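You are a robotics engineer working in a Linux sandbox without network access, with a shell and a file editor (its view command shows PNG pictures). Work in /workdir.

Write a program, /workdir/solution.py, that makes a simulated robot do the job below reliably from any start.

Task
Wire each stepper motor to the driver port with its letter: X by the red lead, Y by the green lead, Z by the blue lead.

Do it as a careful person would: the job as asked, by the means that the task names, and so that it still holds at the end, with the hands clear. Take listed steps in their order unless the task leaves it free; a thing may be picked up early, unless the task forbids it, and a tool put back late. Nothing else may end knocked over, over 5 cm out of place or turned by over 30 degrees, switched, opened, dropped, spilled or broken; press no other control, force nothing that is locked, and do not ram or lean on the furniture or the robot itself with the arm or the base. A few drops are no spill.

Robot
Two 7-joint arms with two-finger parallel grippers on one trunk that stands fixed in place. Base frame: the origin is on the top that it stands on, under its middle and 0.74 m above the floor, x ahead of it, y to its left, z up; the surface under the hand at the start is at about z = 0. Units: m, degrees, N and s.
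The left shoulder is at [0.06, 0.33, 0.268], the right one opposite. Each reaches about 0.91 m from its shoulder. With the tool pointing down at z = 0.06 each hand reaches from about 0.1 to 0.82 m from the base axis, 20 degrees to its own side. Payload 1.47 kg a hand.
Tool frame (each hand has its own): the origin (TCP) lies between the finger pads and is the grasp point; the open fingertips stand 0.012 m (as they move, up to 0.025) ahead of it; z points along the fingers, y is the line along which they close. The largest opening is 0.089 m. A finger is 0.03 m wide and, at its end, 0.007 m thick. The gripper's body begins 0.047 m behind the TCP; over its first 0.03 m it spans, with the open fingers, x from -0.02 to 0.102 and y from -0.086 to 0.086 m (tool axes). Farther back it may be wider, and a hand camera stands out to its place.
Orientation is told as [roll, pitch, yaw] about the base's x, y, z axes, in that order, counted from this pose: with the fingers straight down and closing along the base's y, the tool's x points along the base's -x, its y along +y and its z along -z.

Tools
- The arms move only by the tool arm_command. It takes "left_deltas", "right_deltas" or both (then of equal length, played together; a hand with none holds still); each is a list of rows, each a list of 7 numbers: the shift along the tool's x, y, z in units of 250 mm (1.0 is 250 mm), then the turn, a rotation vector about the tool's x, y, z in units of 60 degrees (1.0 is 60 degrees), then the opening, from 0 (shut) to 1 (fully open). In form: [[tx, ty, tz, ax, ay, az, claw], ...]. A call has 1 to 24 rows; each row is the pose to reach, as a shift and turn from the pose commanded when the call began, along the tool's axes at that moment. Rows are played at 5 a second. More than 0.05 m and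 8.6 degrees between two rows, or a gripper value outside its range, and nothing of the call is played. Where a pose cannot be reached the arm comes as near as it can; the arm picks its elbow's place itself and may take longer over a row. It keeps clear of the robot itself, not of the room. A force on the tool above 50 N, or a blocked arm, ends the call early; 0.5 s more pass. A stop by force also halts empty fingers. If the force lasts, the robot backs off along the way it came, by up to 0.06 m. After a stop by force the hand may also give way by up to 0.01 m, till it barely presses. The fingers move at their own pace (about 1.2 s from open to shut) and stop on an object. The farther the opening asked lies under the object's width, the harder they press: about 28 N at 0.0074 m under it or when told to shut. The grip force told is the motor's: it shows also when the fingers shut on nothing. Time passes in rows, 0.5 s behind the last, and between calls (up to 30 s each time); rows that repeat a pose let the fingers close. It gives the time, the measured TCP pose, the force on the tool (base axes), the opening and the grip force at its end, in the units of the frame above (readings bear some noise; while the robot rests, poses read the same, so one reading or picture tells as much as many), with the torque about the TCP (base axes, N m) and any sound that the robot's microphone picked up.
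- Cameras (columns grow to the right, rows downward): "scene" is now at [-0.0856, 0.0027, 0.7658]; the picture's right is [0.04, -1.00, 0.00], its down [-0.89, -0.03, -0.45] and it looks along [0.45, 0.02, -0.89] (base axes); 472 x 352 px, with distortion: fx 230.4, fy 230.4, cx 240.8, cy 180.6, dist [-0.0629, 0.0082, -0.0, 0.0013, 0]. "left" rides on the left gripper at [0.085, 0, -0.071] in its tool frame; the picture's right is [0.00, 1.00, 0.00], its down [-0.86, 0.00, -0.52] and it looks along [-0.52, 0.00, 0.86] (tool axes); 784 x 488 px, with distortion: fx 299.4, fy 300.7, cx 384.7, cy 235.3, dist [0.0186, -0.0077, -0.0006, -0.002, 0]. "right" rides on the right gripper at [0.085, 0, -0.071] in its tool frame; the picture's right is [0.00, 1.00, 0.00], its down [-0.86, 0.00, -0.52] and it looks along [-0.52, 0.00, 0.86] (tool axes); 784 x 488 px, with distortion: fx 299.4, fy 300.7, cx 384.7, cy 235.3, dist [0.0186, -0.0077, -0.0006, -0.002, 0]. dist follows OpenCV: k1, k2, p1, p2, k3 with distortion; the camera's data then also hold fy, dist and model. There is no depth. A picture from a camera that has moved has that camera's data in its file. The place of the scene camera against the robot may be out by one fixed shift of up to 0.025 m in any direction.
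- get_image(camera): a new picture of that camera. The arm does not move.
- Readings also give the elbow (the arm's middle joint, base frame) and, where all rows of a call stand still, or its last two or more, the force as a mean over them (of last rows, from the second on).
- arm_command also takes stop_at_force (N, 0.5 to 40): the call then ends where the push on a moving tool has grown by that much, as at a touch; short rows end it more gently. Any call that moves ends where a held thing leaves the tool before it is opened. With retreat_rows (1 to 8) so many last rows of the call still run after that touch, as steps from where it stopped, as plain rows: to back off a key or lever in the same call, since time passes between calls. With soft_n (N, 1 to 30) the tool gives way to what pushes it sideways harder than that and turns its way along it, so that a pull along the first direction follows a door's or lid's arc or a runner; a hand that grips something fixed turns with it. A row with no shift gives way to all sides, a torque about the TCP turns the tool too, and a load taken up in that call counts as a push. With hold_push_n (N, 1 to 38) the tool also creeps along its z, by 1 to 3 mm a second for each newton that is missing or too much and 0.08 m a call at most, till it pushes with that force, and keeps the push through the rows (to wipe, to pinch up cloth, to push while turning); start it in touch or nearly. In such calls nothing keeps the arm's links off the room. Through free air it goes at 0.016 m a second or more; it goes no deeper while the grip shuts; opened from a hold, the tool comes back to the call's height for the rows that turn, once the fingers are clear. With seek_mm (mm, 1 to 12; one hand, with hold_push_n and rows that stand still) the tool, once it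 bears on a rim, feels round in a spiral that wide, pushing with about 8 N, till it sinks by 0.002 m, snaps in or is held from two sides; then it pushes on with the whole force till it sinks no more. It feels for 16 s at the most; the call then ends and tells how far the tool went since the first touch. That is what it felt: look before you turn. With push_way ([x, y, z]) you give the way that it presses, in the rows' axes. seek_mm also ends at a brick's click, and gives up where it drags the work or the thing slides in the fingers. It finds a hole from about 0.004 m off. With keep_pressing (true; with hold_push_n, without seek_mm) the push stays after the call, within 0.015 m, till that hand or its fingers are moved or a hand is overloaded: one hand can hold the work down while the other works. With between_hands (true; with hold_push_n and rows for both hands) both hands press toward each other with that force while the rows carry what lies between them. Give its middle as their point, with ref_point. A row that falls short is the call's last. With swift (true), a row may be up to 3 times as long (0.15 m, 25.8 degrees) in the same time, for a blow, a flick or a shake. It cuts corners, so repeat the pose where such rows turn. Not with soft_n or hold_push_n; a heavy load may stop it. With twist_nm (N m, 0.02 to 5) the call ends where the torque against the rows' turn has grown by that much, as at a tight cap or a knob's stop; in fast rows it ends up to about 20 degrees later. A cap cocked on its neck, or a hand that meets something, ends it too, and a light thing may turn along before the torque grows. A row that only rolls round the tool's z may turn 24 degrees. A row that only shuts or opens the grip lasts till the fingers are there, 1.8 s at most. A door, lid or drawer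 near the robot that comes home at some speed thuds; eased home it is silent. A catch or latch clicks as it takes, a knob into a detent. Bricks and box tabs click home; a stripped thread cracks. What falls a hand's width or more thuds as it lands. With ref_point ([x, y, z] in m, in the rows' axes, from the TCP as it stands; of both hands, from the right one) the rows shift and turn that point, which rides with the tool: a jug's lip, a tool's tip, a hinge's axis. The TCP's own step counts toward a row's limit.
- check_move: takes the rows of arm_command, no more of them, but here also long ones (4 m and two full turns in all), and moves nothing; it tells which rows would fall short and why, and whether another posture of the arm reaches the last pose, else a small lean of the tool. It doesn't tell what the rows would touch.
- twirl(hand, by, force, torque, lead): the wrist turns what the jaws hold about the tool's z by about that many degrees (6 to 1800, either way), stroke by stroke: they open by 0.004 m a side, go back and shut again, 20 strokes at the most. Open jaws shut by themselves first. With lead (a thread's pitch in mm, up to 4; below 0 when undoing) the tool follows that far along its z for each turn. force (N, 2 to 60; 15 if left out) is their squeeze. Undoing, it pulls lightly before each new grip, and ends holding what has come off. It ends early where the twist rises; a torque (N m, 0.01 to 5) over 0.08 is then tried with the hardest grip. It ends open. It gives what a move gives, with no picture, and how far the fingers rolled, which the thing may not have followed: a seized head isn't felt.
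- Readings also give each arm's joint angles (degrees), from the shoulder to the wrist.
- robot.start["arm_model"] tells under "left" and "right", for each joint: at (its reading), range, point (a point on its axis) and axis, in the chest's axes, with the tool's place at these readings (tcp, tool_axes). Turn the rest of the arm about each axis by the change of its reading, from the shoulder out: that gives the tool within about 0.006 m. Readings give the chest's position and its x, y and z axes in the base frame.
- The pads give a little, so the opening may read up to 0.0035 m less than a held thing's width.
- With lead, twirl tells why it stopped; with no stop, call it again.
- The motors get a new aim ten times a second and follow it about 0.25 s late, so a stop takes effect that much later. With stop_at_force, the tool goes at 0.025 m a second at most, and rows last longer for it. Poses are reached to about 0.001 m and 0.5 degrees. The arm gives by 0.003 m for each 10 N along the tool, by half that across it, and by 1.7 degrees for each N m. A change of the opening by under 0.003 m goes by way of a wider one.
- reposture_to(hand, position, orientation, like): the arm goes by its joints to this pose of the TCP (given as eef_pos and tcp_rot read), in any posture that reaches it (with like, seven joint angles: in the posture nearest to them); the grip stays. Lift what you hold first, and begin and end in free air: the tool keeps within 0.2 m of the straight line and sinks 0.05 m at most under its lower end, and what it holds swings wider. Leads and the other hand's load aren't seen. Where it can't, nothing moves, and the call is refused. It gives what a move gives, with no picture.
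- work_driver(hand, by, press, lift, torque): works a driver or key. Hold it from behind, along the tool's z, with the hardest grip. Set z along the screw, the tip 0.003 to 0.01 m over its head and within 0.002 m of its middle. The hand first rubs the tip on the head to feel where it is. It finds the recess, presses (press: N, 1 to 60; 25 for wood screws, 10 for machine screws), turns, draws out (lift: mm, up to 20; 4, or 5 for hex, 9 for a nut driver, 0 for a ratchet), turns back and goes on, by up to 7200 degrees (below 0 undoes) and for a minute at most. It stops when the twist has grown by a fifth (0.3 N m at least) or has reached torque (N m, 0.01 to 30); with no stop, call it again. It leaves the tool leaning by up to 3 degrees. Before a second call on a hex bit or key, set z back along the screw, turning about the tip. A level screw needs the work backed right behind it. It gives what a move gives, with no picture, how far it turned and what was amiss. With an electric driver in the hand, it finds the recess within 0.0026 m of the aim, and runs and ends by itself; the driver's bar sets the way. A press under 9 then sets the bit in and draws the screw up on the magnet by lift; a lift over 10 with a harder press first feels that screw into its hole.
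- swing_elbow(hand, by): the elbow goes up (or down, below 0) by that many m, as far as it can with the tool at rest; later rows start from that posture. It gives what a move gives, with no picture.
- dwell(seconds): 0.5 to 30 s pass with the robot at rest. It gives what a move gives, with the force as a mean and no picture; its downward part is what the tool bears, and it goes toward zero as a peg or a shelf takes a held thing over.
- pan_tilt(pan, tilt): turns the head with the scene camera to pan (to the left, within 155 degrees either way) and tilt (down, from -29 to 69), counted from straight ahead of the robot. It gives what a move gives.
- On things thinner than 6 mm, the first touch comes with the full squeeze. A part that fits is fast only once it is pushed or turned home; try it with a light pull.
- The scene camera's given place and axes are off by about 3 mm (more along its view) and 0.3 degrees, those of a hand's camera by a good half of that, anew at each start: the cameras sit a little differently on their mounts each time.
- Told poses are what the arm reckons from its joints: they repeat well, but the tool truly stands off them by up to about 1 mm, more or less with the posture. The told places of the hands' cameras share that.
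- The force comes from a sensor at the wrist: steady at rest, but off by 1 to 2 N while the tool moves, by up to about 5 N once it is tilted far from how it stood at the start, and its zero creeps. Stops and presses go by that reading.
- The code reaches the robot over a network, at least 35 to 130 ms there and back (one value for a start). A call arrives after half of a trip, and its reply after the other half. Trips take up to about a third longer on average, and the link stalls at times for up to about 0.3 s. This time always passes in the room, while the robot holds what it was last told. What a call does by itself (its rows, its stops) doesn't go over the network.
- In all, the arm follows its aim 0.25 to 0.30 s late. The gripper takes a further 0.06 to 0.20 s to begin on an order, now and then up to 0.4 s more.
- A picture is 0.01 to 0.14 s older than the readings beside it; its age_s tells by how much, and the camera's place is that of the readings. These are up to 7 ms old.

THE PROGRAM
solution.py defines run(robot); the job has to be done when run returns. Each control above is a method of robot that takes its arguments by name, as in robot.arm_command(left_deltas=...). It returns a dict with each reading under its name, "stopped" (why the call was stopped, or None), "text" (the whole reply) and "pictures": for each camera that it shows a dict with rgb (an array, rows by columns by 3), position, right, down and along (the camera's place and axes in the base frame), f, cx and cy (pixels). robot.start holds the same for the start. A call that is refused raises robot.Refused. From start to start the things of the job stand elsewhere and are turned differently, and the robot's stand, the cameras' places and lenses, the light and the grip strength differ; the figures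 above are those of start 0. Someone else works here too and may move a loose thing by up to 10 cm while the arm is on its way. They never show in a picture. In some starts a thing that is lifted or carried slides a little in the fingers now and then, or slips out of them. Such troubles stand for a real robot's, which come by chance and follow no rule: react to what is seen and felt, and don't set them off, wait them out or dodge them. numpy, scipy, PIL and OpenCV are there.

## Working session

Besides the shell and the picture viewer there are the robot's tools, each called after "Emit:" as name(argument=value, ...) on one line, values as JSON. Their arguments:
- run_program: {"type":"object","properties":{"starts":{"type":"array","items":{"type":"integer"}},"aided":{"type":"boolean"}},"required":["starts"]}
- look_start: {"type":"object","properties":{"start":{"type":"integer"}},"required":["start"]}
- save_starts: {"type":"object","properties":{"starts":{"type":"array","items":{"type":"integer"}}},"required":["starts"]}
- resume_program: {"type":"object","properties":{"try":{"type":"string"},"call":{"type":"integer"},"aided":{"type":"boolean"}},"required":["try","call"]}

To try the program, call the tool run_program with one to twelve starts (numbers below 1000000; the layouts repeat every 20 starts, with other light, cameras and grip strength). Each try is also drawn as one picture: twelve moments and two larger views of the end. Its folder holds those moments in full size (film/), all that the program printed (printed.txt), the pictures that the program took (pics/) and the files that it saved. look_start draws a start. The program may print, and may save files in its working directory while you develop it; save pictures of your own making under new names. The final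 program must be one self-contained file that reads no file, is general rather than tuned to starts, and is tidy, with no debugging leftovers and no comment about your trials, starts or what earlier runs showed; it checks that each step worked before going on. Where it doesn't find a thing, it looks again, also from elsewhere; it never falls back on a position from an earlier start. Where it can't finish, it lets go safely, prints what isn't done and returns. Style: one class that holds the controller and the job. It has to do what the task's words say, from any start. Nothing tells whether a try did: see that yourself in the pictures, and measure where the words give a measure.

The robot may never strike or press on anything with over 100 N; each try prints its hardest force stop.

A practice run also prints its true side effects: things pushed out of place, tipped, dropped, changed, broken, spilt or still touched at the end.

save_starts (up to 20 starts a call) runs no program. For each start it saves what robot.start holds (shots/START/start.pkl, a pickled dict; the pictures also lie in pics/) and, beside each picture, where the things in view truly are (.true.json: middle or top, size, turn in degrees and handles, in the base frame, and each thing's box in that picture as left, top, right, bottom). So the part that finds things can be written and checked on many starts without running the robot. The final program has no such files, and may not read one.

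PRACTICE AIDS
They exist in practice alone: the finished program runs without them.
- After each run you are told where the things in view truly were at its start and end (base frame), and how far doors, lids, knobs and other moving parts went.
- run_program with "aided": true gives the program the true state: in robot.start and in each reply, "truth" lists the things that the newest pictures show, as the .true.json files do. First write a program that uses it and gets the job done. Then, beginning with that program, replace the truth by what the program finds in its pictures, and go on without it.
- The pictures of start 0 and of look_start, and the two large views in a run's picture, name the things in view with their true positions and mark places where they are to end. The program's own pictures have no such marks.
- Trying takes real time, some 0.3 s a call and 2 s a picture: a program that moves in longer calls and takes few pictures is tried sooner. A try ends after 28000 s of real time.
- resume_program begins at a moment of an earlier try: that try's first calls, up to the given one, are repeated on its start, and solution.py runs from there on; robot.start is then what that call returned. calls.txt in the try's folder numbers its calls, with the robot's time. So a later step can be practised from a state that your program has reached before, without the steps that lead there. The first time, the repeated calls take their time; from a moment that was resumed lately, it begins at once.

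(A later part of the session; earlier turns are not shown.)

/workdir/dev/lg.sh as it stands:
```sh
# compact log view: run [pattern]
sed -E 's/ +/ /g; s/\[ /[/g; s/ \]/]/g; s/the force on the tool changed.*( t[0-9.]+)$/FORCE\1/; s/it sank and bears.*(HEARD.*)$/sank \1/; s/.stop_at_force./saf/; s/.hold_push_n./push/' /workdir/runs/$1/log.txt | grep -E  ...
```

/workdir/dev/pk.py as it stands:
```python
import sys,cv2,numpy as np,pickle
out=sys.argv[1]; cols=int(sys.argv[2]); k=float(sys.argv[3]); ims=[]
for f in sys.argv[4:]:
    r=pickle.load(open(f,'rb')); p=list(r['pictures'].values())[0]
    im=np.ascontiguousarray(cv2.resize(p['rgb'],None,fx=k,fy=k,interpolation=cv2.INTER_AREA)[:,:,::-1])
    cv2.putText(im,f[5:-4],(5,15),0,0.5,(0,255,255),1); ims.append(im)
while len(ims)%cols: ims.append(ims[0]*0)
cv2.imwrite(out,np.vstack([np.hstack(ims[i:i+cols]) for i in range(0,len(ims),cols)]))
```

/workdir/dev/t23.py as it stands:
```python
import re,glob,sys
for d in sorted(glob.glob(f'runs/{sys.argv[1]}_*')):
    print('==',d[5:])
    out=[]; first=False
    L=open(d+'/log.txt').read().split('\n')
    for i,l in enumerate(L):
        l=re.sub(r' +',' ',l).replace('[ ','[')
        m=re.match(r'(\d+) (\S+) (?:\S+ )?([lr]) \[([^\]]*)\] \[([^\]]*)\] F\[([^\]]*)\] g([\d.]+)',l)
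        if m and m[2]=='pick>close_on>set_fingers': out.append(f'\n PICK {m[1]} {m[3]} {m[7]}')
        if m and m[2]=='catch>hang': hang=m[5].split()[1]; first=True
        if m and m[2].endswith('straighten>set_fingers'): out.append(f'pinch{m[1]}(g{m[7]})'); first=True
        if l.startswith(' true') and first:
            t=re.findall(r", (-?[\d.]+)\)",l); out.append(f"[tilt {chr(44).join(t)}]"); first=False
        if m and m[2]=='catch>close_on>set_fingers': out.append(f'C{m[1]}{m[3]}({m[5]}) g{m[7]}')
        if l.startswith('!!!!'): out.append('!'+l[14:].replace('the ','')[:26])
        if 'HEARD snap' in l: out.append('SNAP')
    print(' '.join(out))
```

Emit:
run_program(starts=[100,101,102,110], aided=true)

```text
start 100: the program ran to its end; ended at 171 s after 124 calls; force stops 0; side effects: mt green a is still touched; mt green b is still touched; picture: runs/021_start100/film.png
truly, at the start (base frame, m): red motor lead middle [0.287, -0.31, 0.003]; red plug middle [0.383, -0.227, 0.007], turned -61.0 degrees; red plug middle [0.408, -0.273, 0.007], turned -61.0 degrees; green motor lead middle [0.274, 0.045, 0.036]; green plug middle [0.343, -0.047, 0.007], turned -176.0 degrees; green plug middle [0.29, -0.055, 0.008], turned -173.0 degrees; blue motor lead middle [0.255, 0.358, 0.003]; blue plug middle [0.382, 0.359, 0.007], turned -101.0 degrees; blue plug middle [0.372, 0.308, 0.007], turned -101.0 degrees; stepper driver unit middle [0.287, 0.078, 0.017], turned 91.0 degrees; dry box hood middle [0.235, -0.41, 0.1], turned 165.0 degrees; motor test rig middle [0.198, 0.069, 0.036], turned 89.0 degrees; humidity gauge middle [0.42, -0.415, 0.01], turned 90.0 degrees
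truly, at the end (base frame, m): red motor lead middle [0.287, -0.31, 0.003]; red plug middle [0.383, -0.227, 0.007], turned -61.0 degrees; red plug middle [0.408, -0.273, 0.007], turned -61.0 degrees; green motor lead middle [0.419, 0.012, 0.311]; green plug middle [0.38, 0.121, 0.427], turned 59.0 degrees; green plug middle [0.398, -0.131, 0.293], turned 7.0 degrees; blue motor lead middle [0.255, 0.358, 0.003]; blue plug middle [0.382, 0.359, 0.007], turned -101.0 degrees; blue plug middle [0.372, 0.308, 0.007], turned -101.0 degrees; stepper driver unit middle [0.287, 0.078, 0.017], turned 91.0 degrees; dry box hood middle [0.235, -0.41, 0.1], turned 165.0 degrees; motor test rig middle [0.198, 0.069, 0.036], turned 89.0 degrees; humidity gauge middle [0.42, -0.415, 0.01], turned 90.0 degrees
Setback: a pose is out of reach.
Setback: a pose is out of reach.
Setback: a pose is out of reach.
Setback: a pose is out of reach.

start 101: the program ran to its end; ended at 262 s after 199 calls; force stops 0; side effects: none; picture: runs/021_start101/film.png
truly, at the start (base frame, m): red motor lead middle [0.303, -0.223, 0.003]; red plug middle [0.43, -0.228, 0.007], turned -104.0 degrees; red plug middle [0.417, -0.279, 0.007], turned -104.0 degrees; green motor lead middle [0.343, 0.016, 0.003]; green plug middle [0.366, -0.094, 0.007], turned -160.0 degrees; green plug middle [0.317, -0.111, 0.007], turned -160.0 degrees; blue motor lead middle [0.267, 0.407, 0.003]; blue plug middle [0.389, 0.371, 0.007], turned -118.0 degrees; blue plug middle [0.364, 0.325, 0.007], turned -118.0 degrees; humidity gauge middle [0.42, -0.415, 0.01], turned 90.0 degrees; dry box hood middle [0.235, -0.41, 0.1], turned 165.0 degrees; stepper driver unit middle [0.286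, 0.043, 0.017], turned 87.0 degrees; motor test rig middle [0.198, 0.056, 0.036], turned 90.0 degrees; desiccant pod middle [0.415, -0.505, 0.009], turned 90.0 degrees
truly, at the end (base frame, m): red motor lead middle [0.303, -0.223, 0.003]; red plug middle [0.43, -0.228, 0.007], turned -104.0 degrees; red plug middle [0.417, -0.279, 0.007], turned -104.0 degrees; green motor lead middle [0.343, 0.016, 0.003]; green plug middle [0.366, -0.094, 0.007], turned -160.0 degrees; green plug middle [0.317, -0.111, 0.007], turned -160.0 degrees; blue motor lead middle [0.225, 0.096, 0.158]; blue plug middle [0.191, 0.083, 0.046], turned 90.0 degrees; blue plug middle [0.28, 0.065, 0.039], turned 87.0 degrees; dry box hood middle [0.235, -0.41, 0.1], turned 165.0 degrees; stepper driver unit middle [0.286, 0.043, 0.017], turned 87.0 degrees; humidity gauge middle [0.42, -0.415, 0.01], turned 90.0 degrees; motor test rig middle [0.198, 0.056, 0.036], turned 90.0 degrees
Setback: the blue plug is not where it was expected.

start 102: the program ran to its end; ended at 242 s after 182 calls; force stops 0; side effects: none; picture: runs/021_start102/film.png
truly, at the start (base frame, m): red motor lead middle [0.184, -0.162, 0.003]; red plug middle [0.306, -0.196, 0.007], turned -117.0 degrees; red plug middle [0.282, -0.242, 0.007], turned -117.0 degrees; green motor lead middle [0.404, 0.192, 0.003]; green plug middle [0.416, 0.064, 0.007], turned 174.0 degrees; green plug middle [0.364, 0.071, 0.007], turned 174.0 degrees; blue motor lead middle [0.308, 0.323, 0.003]; blue plug middle [0.437, 0.302, 0.007], turned -110.0 degrees; blue plug middle [0.404, 0.239, 0.007], turned -118.0 degrees; stepper driver unit middle [0.297, 0.076, 0.017], turned 93.0 degrees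; motor test rig middle [0.195, 0.076, 0.036], turned 87.0 degrees; dry box hood middle [0.235, -0.41, 0.1], turned 165.0 degrees; humidity gauge middle [0.42, -0.415, 0.01], turned 90.0 degrees
truly, at the end (base frame, m): red motor lead middle [0.184, -0.162, 0.003]; red plug middle [0.306, -0.196, 0.007], turned -117.0 degrees; red plug middle [0.282, -0.242, 0.007], turned -117.0 degrees; green motor lead middle [0.404, 0.192, 0.003]; green plug middle [0.416, 0.064, 0.007], turned 174.0 degrees; green plug middle [0.364, 0.071, 0.007], turned 174.0 degrees; blue motor lead middle [0.238, 0.123, 0.087]; blue plug middle [0.289, 0.097, 0.039], turned 93.0 degrees; blue plug middle [0.19, 0.104, 0.046], turned 87.0 degrees; stepper driver unit middle [0.297, 0.076, 0.017], turned 93.0 degrees; motor test rig middle [0.195, 0.076, 0.036], turned 87.0 degrees; dry box hood middle [0.235, -0.41, 0.1], turned 165.0 degrees; humidity gauge middle [0.42, -0.415, 0.01], turned 90.0 degrees

start 110: the program ran to its end; ended at 258 s after 186 calls; force stops 0; side effects: none; picture: runs/021_start110/film.png
truly, at the start (base frame, m): red motor lead middle [0.302, -0.168, 0.003]; red plug middle [0.426, -0.195, 0.007], turned -114.0 degrees; red plug middle [0.405, -0.243, 0.007], turned -114.0 degrees; green motor lead middle [0.386, 0.181, 0.003]; green plug middle [0.461, 0.079, 0.007], turned -155.0 degrees; green plug middle [0.414, 0.057, 0.007], turned -155.0 degrees; blue motor lead middle [0.257, 0.294, 0.003]; blue plug middle [0.36, 0.34, 0.007], turned -58.0 degrees; blue plug middle [0.388, 0.296, 0.007], turned -58.0 degrees; stepper driver unit middle [0.293, 0.084, 0.017], turned 95.0 degrees; motor test rig middle [0.196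, 0.077, 0.036], turned 89.0 degrees; dry box hood middle [0.235, -0.41, 0.1], turned 165.0 degrees; humidity gauge middle [0.42, -0.415, 0.01], turned 90.0 degrees
truly, at the end (base frame, m): red motor lead middle [0.302, -0.168, 0.003]; red plug middle [0.426, -0.195, 0.007], turned -114.0 degrees; red plug middle [0.405, -0.243, 0.007], turned -114.0 degrees; green motor lead middle [0.386, 0.181, 0.003]; green plug middle [0.461, 0.079, 0.007], turned -155.0 degrees; green plug middle [0.414, 0.057, 0.007], turned -155.0 degrees; blue motor lead middle [0.249, 0.053, 0.119]; blue plug middle [0.284, 0.104, 0.04], turned 96.0 degrees; blue plug middle [0.19, 0.105, 0.046], turned 89.0 degrees; stepper driver unit middle [0.293, 0.084, 0.017], turned 95.0 degrees; motor test rig middle [0.196, 0.077, 0.036], turned 89.0 degrees; dry box hood middle [0.235, -0.41, 0.1], turned 165.0 degrees; humidity gauge middle [0.42, -0.415, 0.01], turned 90.0 degrees
```

```bash
cd /workdir; python3 dev/t23.py 021 | cut -c1-600; for r in 100 101 102 110; do echo == $r; sh dev/lg.sh 021_start$r "let_hang|CHECK|!!|held (left|right)|HEARD" 260; done
```

```text
== 021_start100

 PICK 33 l 15.2 [tilt 34] C74r(100 77 46) g15.2 !a pose is out of reach. !a pose is out of reach. !a pose is out of reach. !a pose is out of reach.
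== 021_start101

 PICK 33 l 14.8 [tilt 1] !blue plug is not where it  [tilt 8] C86r(20 64 -30) g15.2 [tilt 7] C141l(-16 59 22) g15.2 SNAP SNAP
== 021_start102

 PICK 34 l 14.7 [tilt 6] C75r(-19 64 -69) g15.0 [tilt 7] C124l(18 61 73) g14.7 SNAP SNAP
== 021_start110

 PICK 33 l 15.2 [tilt 26] C76r(-49 53 -104) g14.8 [tilt 11] C127l(-19 58 19) g15.2 SNAP SNAP
== 100
 held left true-believed(tool mm) [-0.9 0.2 1.3] tilt 138 believed 46.5
 held left true-believed(tool mm) [-0.5 0.6 1.6] tilt 138 believed 46.5
 held left true-believed(tool mm) [-0.6 0.7 0.7] tilt 138 believed 46.5
 held left true-believed(tool mm) [-0.5 0.6 0.6] tilt 138 believed 46.5
 held left true-believed(tool mm) [-0.7 -0.3 0.4] tilt 138 believed 46.5
80 let_hang r [397.2 -75.6 286.9] [-8 21 -74] F[-0.6 0.1 -0.6] g15.2 j[-86 19 119 118 5 72 -74] s21 | l [396.5 108.2 460.5] [20 14 -151] F[0.7 0. 0.1] g15.2 j[-103 35 154 114 -25 76 80] s29 {saf: 7} t90.2
81 let_hang>mind_elbow swing_elbow r [397. -75.1 286.5] [-8 21 -74] F[-0.4 0. -0.6] g15.2 j[-68 38 110 118 -13 73 -57] s44 t91.4
82 let_hang>mind_elbow swing_elbow l [396.6 108.2 460.] [20 14 -151] F[0.4 0.1 -0.2] g15.2 j[-86 41 146 113 -35 82 88] s44 t92.6
84 let_hang r [400.7 -165.6 370.6] [0 -18 -90] F[0.1 0.6 -0.1] g15.2 j[-77 20 126 103 -28 103 -40] s24 | l [400. 183.7 376.7] [0 -10 -90] F[0.3 -0.3 0.2] g15.2 j[-99 37 136 116 -17 85 132] s40 {saf: 7} t98.3
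85 let_hang>mind_elbow swing_elbow r [400.2 -166. 369.9] [0 -18 -90] F[0.2 0.6 -0.1] g15.2 j[-59 34 119 102 -38 111 -30] s44 t99.6
86 let_hang r [400.4 -197.1 370.] [0 -18 -90] F[0.3 0.7 0.] g15.2 j[-64 38 123 105 -40 113 -30] s50 {push: 5} t105.0
88 let_hang r [399.7 -166.6 370.2] [0 -18 -90] F[0.3 0.6 -0.2] g15.2 j[-59 34 120 102 -38 111 -29] s44 {saf: 7} t107.0
90 let_hang r [395.5 -115.1 313.1] [-2 -2 -83] F[0. -0.2 0.] g15.2 j[-58 45 118 113 -38 95 -29] s55 | l [393.9 124.2 447.6] [-23 5 -33] F[0.1 -0.3 -0.3] g15.2 j[-116 8 138 89 17 105 175] s9 {saf: 7} t111.5
91 let_hang>mind_elbow swing_elbow r [395.4 -115.9 313.] [-2 -2 -83] F[-0.2 0. -0.3] g15.2 j[-65 37 119 114 -32 90 -35] s45 t112.6
92 let_hang>mind_elbow swing_elbow l [393.8 124.4 447.5] [-23 5 -33] F[0.1 -0.1 -0.1] g15.2 j[-116 8 138 89 17 105 175] s9 t113.5
93 let_hang CHECK left hand would fall short: row 1, 2, 3, 4, 5, 6, 7 (row 1: joint 7 at its end (1 is at the shoulder); short by 0.009 m and 6.0 degrees; another posture of the arm reaches the last pose)
!!!! Setback: a pose is out of reach.
95 let_hang r [400.3 -165.6 370.1] [0 -18 -90] F[0.2 0.6 -0.3] g15.2 j[-66 28 121 103 -34 107 -35] s35 | l [399.6 184.1 377.3] [0 -10 -90] F[-0.1 -0.3 -0.2] g14.8 j[-112 31 143 116 -10 83 125] s30 {saf: 7} t118.1
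96 let_hang>mind_elbow swing_elbow r [400.7 -166.8 369.9] [0 -18 -90] F[0.4 0.6 -0.1] g15.2 j[-61 32 120 102 -37 109 -31] s41 t119.2
97 let_hang>mind_elbow swing_elbow l [399.8 184.9 377.7] [0 -10 -90] F[0.1 -0.1 -0.2] g14.8 j[-99 38 136 116 -17 85 132] s41 t120.3
98 let_hang r [399.5 -201.8 369.3] [0 -18 -90] F[0.3 0.9 -0.2] g14.8 j[-67 37 124 106 -39 112 -32] s47 {push: 5} t125.7
100 let_hang r [400.2 -167.4 370.4] [0 -18 -90] F[0.4 0.5 -0.1] g14.8 j[-61 32 120 102 -37 110 -31] s42 {saf: 7} t127.9
102 let_hang r [395.4 -116. 313.] [-2 -2 -83] F[0.4 0.1 -0.2] g14.8 j[-60 43 118 113 -36 93 -31] s53 | l [393.7 124.3 448.2] [-23 6 -33] F[0. -0.9 0.3] g15.2 j[-115 8 138 88 17 105 175] s8 {saf: 7} t132.4
103 let_hang>mind_elbow swing_elbow l [393.6 124.7 448.3] [-23 5 -33] F[0.1 -0.8 0.1] g15.2 j[-115 8 138 88 17 105 175] s9 t133.4
104 let_hang CHECK left hand would fall short: row 1, 2, 3, 4, 5, 6, 7 (row 1: joint 7 at its end (1 is at the shoulder); short by 0.009 m and 6.0 degrees; another posture of the arm reaches the last pose)
!!!! Setback: a pose is out of reach.
106 let_hang r [400.4 -166.2 369.9] [0 -18 -90] F[0.4 0.8 -0.3] g14.8 j[-61 32 120 102 -37 110 -31] s42 | l [399.8 183.9 376.5] [0 -10 -90] F[0.2 -0.2 0.] g15.2 j[-111 31 143 116 -10 83 125] s30 {saf: 7} t138.0
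107 let_hang>mind_elbow swing_elbow l [399.2 184.3 377.9] [0 -10 -90] F[0.1 -0.5 0.] g14.8 j[-98 38 136 116 -18 86 133] s42 t139.1
108 let_hang r [400.2 -202.9 369.9] [0 -18 -90] F[0.2 0.8 -0.3] g14.8 j[-66 38 124 106 -40 112 -32] s48 {push: 5} t144.6
110 let_hang r [399.9 -166.6 370.4] [0 -18 -90] F[0.3 0.7 -0.3] g14.8 j[-61 32 120 102 -37 110 -30] s42 {saf: 7} t146.8
112 let_hang r [395.1 -115.3 312.7] [-2 -2 -83] F[0.2 0. -0.3] g14.8 j[-60 44 118 113 -37 94 -30] s53 | l [393. 124. 448.5] [-23 5 -33] F[0.2 -0.5 0.1] g15.2 j[-117 8 140 89 16 105 175] s8 {saf: 7} t151.3
113 let_hang>mind_elbow swing_elbow l [393.3 124.5 448.5] [-23 5 -33] F[0.2 -0.4 0.] g15.2 j[-117 8 139 88 16 105 175] s8 t152.2
114 let_hang CHECK left hand would fall short: row 1, 2, 3, 4, 5, 6, 7 (row 1: joint 3, 7 at its end (1 is at the shoulder); short by 0.006 m and 4.0 degrees; another posture of the arm reaches the last pose)
!!!! Setback: a pose is out of reach.
116 let_hang r [400.4 -166.3 370.3] [0 -18 -90] F[0.3 0.6 -0.3] g14.8 j[-60 33 120 102 -37 110 -30] s43 | l [398.8 184.4 376.8] [0 -11 -90] F[0.2 -0.3 -0.1] g15.2 j[-112 31 143 116 -9 83 125] s29 {saf: 7} t156.9
117 let_hang>mind_elbow swing_elbow l [399. 184.1 376.9] [0 -11 -90] F[0.2 -0.6 -0.4] g15.2 j[-96 39 135 116 -18 86 134] s44 t158.1
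118 let_hang r [399.6 -204. 369.8] [0 -18 -90] F[0.1 0.7 -0.3] g14.8 j[-66 38 124 106 -40 112 -31] s49 {push: 5} t163.5
120 let_hang r [401. -167. 370.2] [0 -18 -90] F[0.2 0.5 -0.4] g14.8 j[-60 33 120 102 -37 110 -30] s43 {saf: 7} t165.8
122 let_hang r [395.6 -115.7 312.6] [-2 -3 -83] F[-0.1 -0.2 -0.5] g14.8 j[-59 44 118 113 -37 94 -29] s54 | l [392.8 124.8 448.2] [-23 5 -33] F[-0.3 -0.3 -0.5] g15.2 j[-118 8 140 89 17 105 175] s8 {saf: 7} t170.3
123 let_hang>mind_elbow swing_elbow l [392.6 124.5 447.9] [-23 5 -33] F[-0.2 -0.4 -0.4] g15.2 j[-117 8 140 89 17 105 175] s9 t171.3
124 let_hang CHECK left hand would fall short: row 1, 2, 3, 4, 5, 6, 7 (row 1: joint 3, 7 at its end (1 is at the shoulder); short by 0.006 m and 4.0 degrees; another posture of the arm reaches the last pose)
!!!! Setback: a pose is out of reach.
== 101
 held left true-believed(tool mm) [1.5 0.1 0.4] tilt 135 believed 46.9
 held left true-believed(tool mm) [1.6 0.1 0.3] tilt 135 believed 46.9
!!!! Setback: the blue plug is not where it was expected.
 held left true-believed(tool mm) [1.7 0.6 -0.1] tilt 135 believed 46.9
 held left true-believed(tool mm) [1.7 0.5 -0.1] tilt 135 believed 46.9
 held left true-believed(tool mm) [1.2 -0.2 -0.3] tilt 135 believed 46.6
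 held left true-believed(tool mm) [1.7 0.7 0.1] tilt 135 believed 46.6
 held left true-believed(tool mm) [1.3 -0.1 -0.2] tilt 135 believed 46.6
91 let_hang r [396.3 -76.8 288.2] [-8 24 -74] F[0.1 0.1 -0.4] g15.2 j[-88 20 120 120 7 70 -75] s22 | l [397.9 107.9 459.6] [20 15 -151] F[0. 0. -0.3] g15.2 j[-102 35 153 113 -26 76 80] s30 {saf: 7} t92.7
92 let_hang>mind_elbow swing_elbow r [396.3 -76.5 287.9] [-8 24 -74] F[0.1 0. -0.2] g15.2 j[-70 39 111 120 -12 71 -59] s45 t94.0
93 let_hang>mind_elbow swing_elbow l [397.7 107.8 459.5] [20 15 -151] F[-0.4 0.2 -0.2] g15.2 j[-88 39 147 113 -34 81 87] s41 t95.1
95 let_hang r [399.4 -167.5 373.1] [0 -13 -90] F[0.3 0.1 -0.2] g14.8 j[-82 24 129 105 -27 100 -40] s28 | l [399.7 184.6 376.] [0 -10 -90] F[-0.1 0.3 -0.2] g15.2 j[-102 36 138 116 -15 85 130] s38 {saf: 7} t100.8
96 let_hang>mind_elbow swing_elbow r [399.4 -167.4 372.8] [0 -13 -90] F[0.2 0. -0.3] g14.8 j[-66 34 123 104 -35 106 -32] s43 t101.9
97 let_hang l [399.9 231.1 375.6] [0 -10 -90] F[0.1 0.1 0.4] g15.2 j[-105 40 137 117 -18 88 127] s44 {push: 5} t107.3
99 let_hang l [399.7 183.9 376.1] [0 -10 -90] F[-0.1 0.4 -0.2] g15.2 j[-101 36 137 116 -16 85 130] s38 {saf: 7} t109.8
101 let_hang r [399.3 -119.8 491.7] [0 10 -80] F[-0.1 0. -0.5] g14.8 j[-58 37 124 83 -26 108 -40] s59 | l [394.3 44.1 204.1] [0 -53 -110] F[-0.1 0.4 0.5] g14.8 j[-69 53 95 138 -1 41 97] s55 {saf: 7} t119.4
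102 let_hang>mind_elbow swing_elbow l [394.5 44.1 204.] [0 -53 -109] F[-0.1 0.2 -0.1] g14.8 j[-70 44 96 138 12 42 86] s46 t120.5
103 let_hang>mind_elbow swing_elbow r [399.3 -119.7 491.6] [0 10 -80] F[0.3 0.1 -0.4] g14.8 j[-66 30 123 84 -19 105 -46] s48 t121.7
104 let_hang>open_and_back_off>let_go>set_fingers l [394.4 44.1 204.] [0 -53 -110] F[-0.2 0. 0.3] g52.8 j[-70 44 96 138 12 41 86] s46 t123.6
106 let_hang>open_and_back_off l [407.9 81.6 234.3] [0 -53 -110] F[-0.1 0.2 0.2] g52.8 j[-78 44 100 135 11 50 87] s47 t125.0
 held right true-believed(tool mm) [-2.1 -0.7 0.8] tilt 54 believed 55.2
 held right true-believed(tool mm) [-2.1 -0.7 0.8] tilt 54 believed 55.2
 held right true-believed(tool mm) [-1.2 -0.3 0.6] tilt 54 believed 55.1
 held right true-believed(tool mm) [-1.3 -0.3 0.6] tilt 54 believed 55.1
 held right true-believed(tool mm) [-1.3 -0.3 0.6] tilt 54 believed 55.1
 held right true-believed(tool mm) [-0.7 0. 1.2] tilt 1 believed 0.2
 held left true-believed(tool mm) [-1.2 -0.2 -0.3] tilt 2 believed 0.4
 held right true-believed(tool mm) [-0.7 0. 1.2] tilt 1 believed 0.2
 held left true-believed(tool mm) [-1.2 -0.2 -0.3] tilt 2 believed 0.4
 held right true-believed(tool mm) [-0.2 0.6 1.9] tilt 1 believed 0.2
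 held left true-believed(tool mm) [-0.9 -0.3 0.2] tilt 2 believed 0.4
161 insert>push_home r [206.3 82.9 68.2] [0 65 0] F[3. -2.6 16.4] g14.8 j[1 62 57 102 2 78 -122] s49 {push: 16} HEARD snap t201.4
 held left true-believed(tool mm) [-0.4 -0.1 -0.5] tilt 1 believed 0.3
 held left true-believed(tool mm) [-0.4 -0.1 -0.5] tilt 1 believed 0.3
 held left true-believed(tool mm) [-0. 0.4 0.1] tilt 1 believed 0.2
187 insert>push_home l [292.5 63.9 61.9] [0 65 -4] F[0.5 1.9 16.4] g14.8 j[-19 66 61 103 -12 93 -127] s54 {push: 16} HEARD snap t251.5
== 102
 held left true-believed(tool mm) [2.2 -0.2 0.1] tilt 145 believed 46.8
 held left true-believed(tool mm) [2.3 -0.3 -0.1] tilt 145 believed 46.8
 held left true-believed(tool mm) [2.3 -0.4 -0.2] tilt 145 believed 46.8
 held left true-believed(tool mm) [2.3 -0.5 -0.3] tilt 145 believed 46.8
 held left true-believed(tool mm) [2.5 -0.3 -0.3] tilt 145 believed 46.8
79 let_hang r [397. -76.3 286.4] [-8 24 -74] F[0.1 -0.2 0.4] g14.7 j[-88 19 120 120 8 71 -76] s21 | l [397. 108.6 460.5] [20 14 -150] F[0.4 0.2 0.] g15.0 j[-109 33 157 114 -22 75 77] s24 {saf: 7} t78.2
80 let_hang>mind_elbow swing_elbow r [396.4 -75.9 286.9] [-8 24 -74] F[0.2 -0.3 0.2] g14.7 j[-70 39 111 120 -12 71 -59] s45 t79.4
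81 let_hang>mind_elbow swing_elbow l [397.1 108.6 460.5] [20 15 -151] F[0.5 0.4 -0.1] g15.0 j[-89 39 147 113 -34 81 87] s41 t80.6
83 let_hang r [399.2 -166.1 371.8] [0 -13 -90] F[-0.1 0.1 0.] g14.7 j[-83 24 130 105 -26 100 -41] s27 | l [400. 184.3 375.6] [0 -10 -90] F[-0.1 0.5 -0.2] g15.0 j[-102 35 137 116 -15 85 130] s38 {saf: 7} t86.2
84 let_hang>mind_elbow swing_elbow r [399.3 -166.4 371.7] [0 -13 -90] F[-0.4 0.2 0.] g14.7 j[-66 34 123 104 -35 106 -31] s43 t87.3
85 let_hang l [400.6 231.2 376.4] [0 -10 -90] F[0.2 0.2 -0.2] g15.0 j[-104 40 136 116 -18 88 127] s45 {push: 5} t92.8
87 let_hang l [399.2 183.8 376.3] [0 -10 -90] F[0.1 0.5 0.] g15.0 j[-101 36 137 116 -16 85 131] s39 {saf: 7} t95.3
89 let_hang r [399.5 -118.1 492.3] [0 10 -80] F[0.3 -0.1 0.] g14.7 j[-58 37 124 83 -26 107 -40] s60 | l [394.9 43.5 204.2] [0 -53 -110] F[-0.1 0.2 1.] g15.0 j[-69 54 95 138 -2 41 97] s56 {saf: 7} t104.9
90 let_hang>mind_elbow swing_elbow l [395. 43.6 204.4] [0 -53 -110] F[0.2 0.2 0.9] g15.0 j[-70 44 96 138 12 41 86] s47 t106.0
91 let_hang>mind_elbow swing_elbow r [398.8 -117.8 491.7] [0 10 -80] F[0. 0. 0.1] g14.7 j[-67 30 124 84 -18 104 -46] s47 t107.0
92 let_hang>open_and_back_off>let_go>set_fingers l [394.8 43.5 204.4] [0 -53 -110] F[0.1 0.3 1.] g52.8 j[-70 44 96 138 12 41 86] s47 t108.6
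94 let_hang>open_and_back_off l [408.4 80.8 234.5] [0 -53 -110] F[-0.1 0.2 0.8] g52.8 j[-78 45 100 135 10 50 87] s48 t110.1
 held right true-believed(tool mm) [0.6 -0.2 1.7] tilt 55 believed 55.2
 held right true-believed(tool mm) [0.6 -0.2 1.7] tilt 55 believed 55.2
 held right true-believed(tool mm) [0.8 0.1 1.5] tilt 55 believed 55.2
 held right true-believed(tool mm) [0.9 0. 1.5] tilt 55 believed 55.2
 held right true-believed(tool mm) [0.9 0.2 1.4] tilt 55 believed 55.2
 held right true-believed(tool mm) [0.8 -0.2 1.3] tilt 0 believed 0.1
 held left true-believed(tool mm) [1.7 -0.2 -0.6] tilt 0 believed 0.3
 held right true-believed(tool mm) [0.8 -0.2 1.3] tilt 0 believed 0.1
 held left true-believed(tool mm) [1.7 -0.2 -0.6] tilt 0 believed 0.3
 held right true-believed(tool mm) [-0.5 0.4 0.3] tilt 0 believed 0.1
 held left true-believed(tool mm) [1.3 -0.2 -1.3] tilt 0 believed 0.3
144 insert>push_home r [204.1 103.3 68.7] [0 65 -3] F[0.7 -6.1 15.5] g14.7 j[4 61 55 101 7 75 -123] s47 {push: 16} HEARD snap t182.3
 held left true-believed(tool mm) [1.6 0.2 -1.2] tilt 0 believed 0.4
 held left true-believed(tool mm) [1.6 0.2 -1.2] tilt 0 believed 0.4
 held left true-believed(tool mm) [1.3 0.3 -1.3] tilt 1 believed 0.5
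171 insert>push_home l [302.7 97.9 60.3] [0 66 3] F[-2.2 -0.7 15.2] g14.7 j[-27 63 60 108 -10 91 -128] s52 {push: 16} HEARD snap t233.1
== 110
 held left true-believed(tool mm) [0.9 0.2 -0.1] tilt 135 believed 47.7
 held left true-believed(tool mm) [0.8 0. -0.3] tilt 135 believed 47.7
 held left true-believed(tool mm) [1.7 0.1 -1.] tilt 135 believed 47.8
 held left true-believed(tool mm) [1.6 0.5 -0.1] tilt 135 believed 47.8
 held left true-believed(tool mm) [1.9 -0.2 0.5] tilt 135 believed 47.8
80 let_hang r [396.5 -76.4 286.9] [-8 24 -74] F[0.3 0.3 -0.4] g14.8 j[-82 24 116 120 3 70 -72] s26 | l [397.5 107.7 459.7] [20 15 -151] F[-0.2 0.2 -0.1] g15.2 j[-100 35 153 114 -27 76 81] s31 {saf: 7} t87.8
81 let_hang>mind_elbow swing_elbow r [396.8 -76.2 286.7] [-8 24 -74] F[0.2 -0.3 -0.6] g14.8 j[-70 38 111 119 -12 71 -59] s44 t89.0
82 let_hang>mind_elbow swing_elbow l [397.6 107.5 459.7] [20 15 -151] F[0. 0.2 0.3] g15.2 j[-87 40 147 113 -35 81 87] s42 t90.1
84 let_hang r [400.1 -167.7 371.7] [0 -13 -90] F[0.2 0.3 -0.1] g14.8 j[-82 24 129 105 -26 100 -41] s28 | l [399.1 182.6 376.2] [0 -10 -90] F[-0.2 0.1 -0.1] g15.2 j[-100 36 137 115 -16 85 132] s39 {saf: 7} t95.8
85 let_hang>mind_elbow swing_elbow r [400. -167.7 371.9] [0 -13 -90] F[0.2 0.2 -0.5] g14.8 j[-66 34 123 104 -35 106 -32] s44 t97.0
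86 let_hang l [399.8 230.2 376.8] [0 -9 -90] F[0.3 0.1 -0.2] g15.2 j[-103 41 136 116 -19 89 128] s46 {push: 5} t102.4
88 let_hang l [400.3 182.5 376.7] [0 -10 -90] F[-0.1 0.2 0.] g14.8 j[-99 36 136 115 -16 86 132] s39 {saf: 7} t105.0
90 let_hang r [399.2 -118.4 491.6] [0 10 -80] F[0. 0.5 -0.6] g14.8 j[-58 37 124 83 -26 107 -40] s59 | l [394.8 43.8 205.3] [0 -52 -110] F[0.1 0.5 -0.2] g14.8 j[-69 54 95 138 -4 41 98] s57 {saf: 7} t114.5
91 let_hang>mind_elbow swing_elbow l [394.9 43.8 205.7] [0 -52 -110] F[0.4 0.3 0.] g14.8 j[-70 43 96 137 13 42 85] s45 t115.8
92 let_hang>mind_elbow swing_elbow r [399.4 -119.1 491.8] [0 10 -80] F[0.3 0.3 -0.5] g14.8 j[-67 30 124 84 -18 104 -46] s47 t116.9
93 let_hang>open_and_back_off>let_go>set_fingers l [394.6 42.9 205.8] [0 -52 -110] F[0.3 0.2 0.] g52.8 j[-70 43 96 137 13 42 85] s45 t118.5
95 let_hang>open_and_back_off l [407.8 80.1 236.5] [0 -52 -110] F[0.3 0.2 0.1] g52.8 j[-78 43 100 134 12 51 86] s46 t120.0
 held right true-believed(tool mm) [-0.6 0.6 0.] tilt 57 believed 55.2
 held right true-believed(tool mm) [-0.6 0.5 -0.1] tilt 57 believed 55.2
 held right true-believed(tool mm) [-0.3 -0.1 -0.3] tilt 57 believed 55.3
 held right true-believed(tool mm) [-0.3 -0. -0.3] tilt 57 believed 55.2
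 held right true-believed(tool mm) [-0.2 0.1 -0.4] tilt 57 believed 55.3
 held right true-believed(tool mm) [-0.8 -0.2 -0.1] tilt 3 believed 0.2
 held left true-believed(tool mm) [-0.1 -0.2 -2.2] tilt 1 believed 0.2
 held right true-believed(tool mm) [-0.8 -0.2 -0.1] tilt 3 believed 0.2
 held left true-believed(tool mm) [-0.1 -0.2 -2.2] tilt 1 believed 0.2
 held right true-believed(tool mm) [-0.7 -0.6 0.2] tilt 3 believed 0.1
 held left true-believed(tool mm) [-0.2 -0.1 -2.4] tilt 1 believed 0.2
148 insert>push_home r [203.5 104.4 68.3] [0 66 0] F[0.4 -3.2 15.4] g14.8 j[4 64 57 99 3 77 -121] s50 {push: 16} HEARD snap t199.1
 held left true-believed(tool mm) [0.4 0. -1.4] tilt 1 believed 0.2
 held left true-believed(tool mm) [0.4 0. -1.4] tilt 1 believed 0.2
 held left true-believed(tool mm) [0.1 -0.4 -2.3] tilt 1 believed 0.3
174 insert>push_home l [296.5 105.6 61.1] [0 66 6] F[-2.4 3.4 9.] g14.8 j[-31 62 61 112 -10 88 -128] s51 {push: 16} HEARD snap t247.6
```

```bash
cd /workdir; sh dev/lg.sh 021_start101 . 230 | sed -n '/catch/,/!!!!/p' | head -30; ls runs/021_start101/*.pkl | tail -3; python3 dev/pk.py view/a.png 4 0.6 runs/021_start101/00[67]_*.pkl $(ls runs/021_start101/*.pkl | tail -2) $(ls runs/021_start102/*.pkl | tail -2) $(ls runs/021_start110/*.pkl | tail -2)
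```

```text
39 catch>hang>travel r [379.7 -450.6 379.7] [0 10 -50] F[0.1 0.1 0.2] g34.1 j[-128 37 128 107 -19 103 -125] s46 t39.9
41 catch>hang>travel l [372.3 160. 471.2] [8 25 117] F[0.3 0.1 0.2] g15.2 j[-89 50 140 110 -18 87 -11] s65 t41.8
42 catch>hang>travel>mind_elbow swing_elbow l [371.2 159.9 470.7] [8 25 117] F[-0.1 0.4 -0.2] g15.2 j[-105 42 145 111 -6 84 -22] s47 t42.9
44 catch>hang>travel l [383.2 20.3 572.2] [0 45 81] F[0.2 0. -0.4] g15.2 j[-75 29 126 88 10 80 -50] s43 t45.4
46 catch>hang l [394.4 21.5 573.1] [0 45 130] F[0. -0.1 -0.1] g14.8 j[-110 30 160 106 -10 57 1] s21 t48.3
47 catch>hang>mind_elbow swing_elbow l [394. 22.1 572.5] [0 45 130] F[-0.4 0. -0.2] g14.8 j[-86 36 149 105 -28 62 13] s40 t49.5
49 catch>travel r [460.1 -179.4 279.7] [0 65 -50] F[0.1 0. -0.3] g31.6 j[-58 42 72 100 18 94 -114] s42 t52.0
51 catch r [507. -42.2 229.8] [0 65 -50] F[0.3 0.1 0.] g31.6 j[-33 53 64 89 16 81 -108] s47 t53.9
52 catch PIC 6 right
 true [([0.348, 0.045, 0.146], 34.0, 1)]
 held left true-believed(tool mm) [1.5 0.1 0.4] tilt 135 believed 46.9
54 catch r [412.6 -118.1 229.8] [0 65 -50] F[0.2 0.2 0.2] g31.6 j[-60 39 75 116 21 80 -117] s39 t55.8
55 catch PIC 7 right
 true [([0.372, 0.059, 0.147], 32.0, 4)]
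 held left true-believed(tool mm) [1.6 0.1 0.3] tilt 135 believed 46.9
 find_plugs none; best 0.152
 find_plugs none; best 0.152
!!!! Setback: the blue plug is not where it was expected.
57 catch>hang l [400.3 31.2 572.2] [0 45 165] F[0.1 0.1 -0.5] g15.2 j[-97 26 161 100 -42 74 49] s17 t59.7
58 catch>hang>mind_elbow swing_elbow l [400.3 30.9 572.4] [0 45 165] F[-0.4 -0.1 -0.2] g15.2 j[-62 35 145 98 -60 88 58] s43 t61.1
60 catch>travel r [459.3 -180.4 280.7] [0 65 -50] F[0. 0.1 -0.1] g31.6 j[-59 42 73 100 18 94 -114] s42 t62.3
62 catch r [506.8 -41.9 229.7] [0 65 -51] F[0.1 0.1 -0.1] g31.6 j[-33 53 65 90 16 80 -107] s47 t64.2
63 catch PIC 8 right
 true [([0.374, 0.064, 0.149], 64.0, 8)]
 held left true-believed(tool mm) [1.7 0.6 -0.1] tilt 135 believed 46.9
65 catch r [413.7 -118.6 229.3] [0 65 -50] F[0.2 0.1 -0.1] g31.6 j[-60 40 75 116 21 80 -117] s40 t66.1
66 catch PIC 9 right
 true [([0.374, 0.064, 0.149], 64.0, 8)]
 held left true-believed(tool mm) [1.7 0.5 -0.1] tilt 135 believed 46.9
 find_plugs [375.7 62.9 145.] a[10.3 8.5 -99.1] w[43.7 89.1 12.2] m0.041
runs/021_start101/023_insert_l.pkl
runs/021_start101/024_survey_r.pkl
runs/021_start101/025_survey_l.pkl
```

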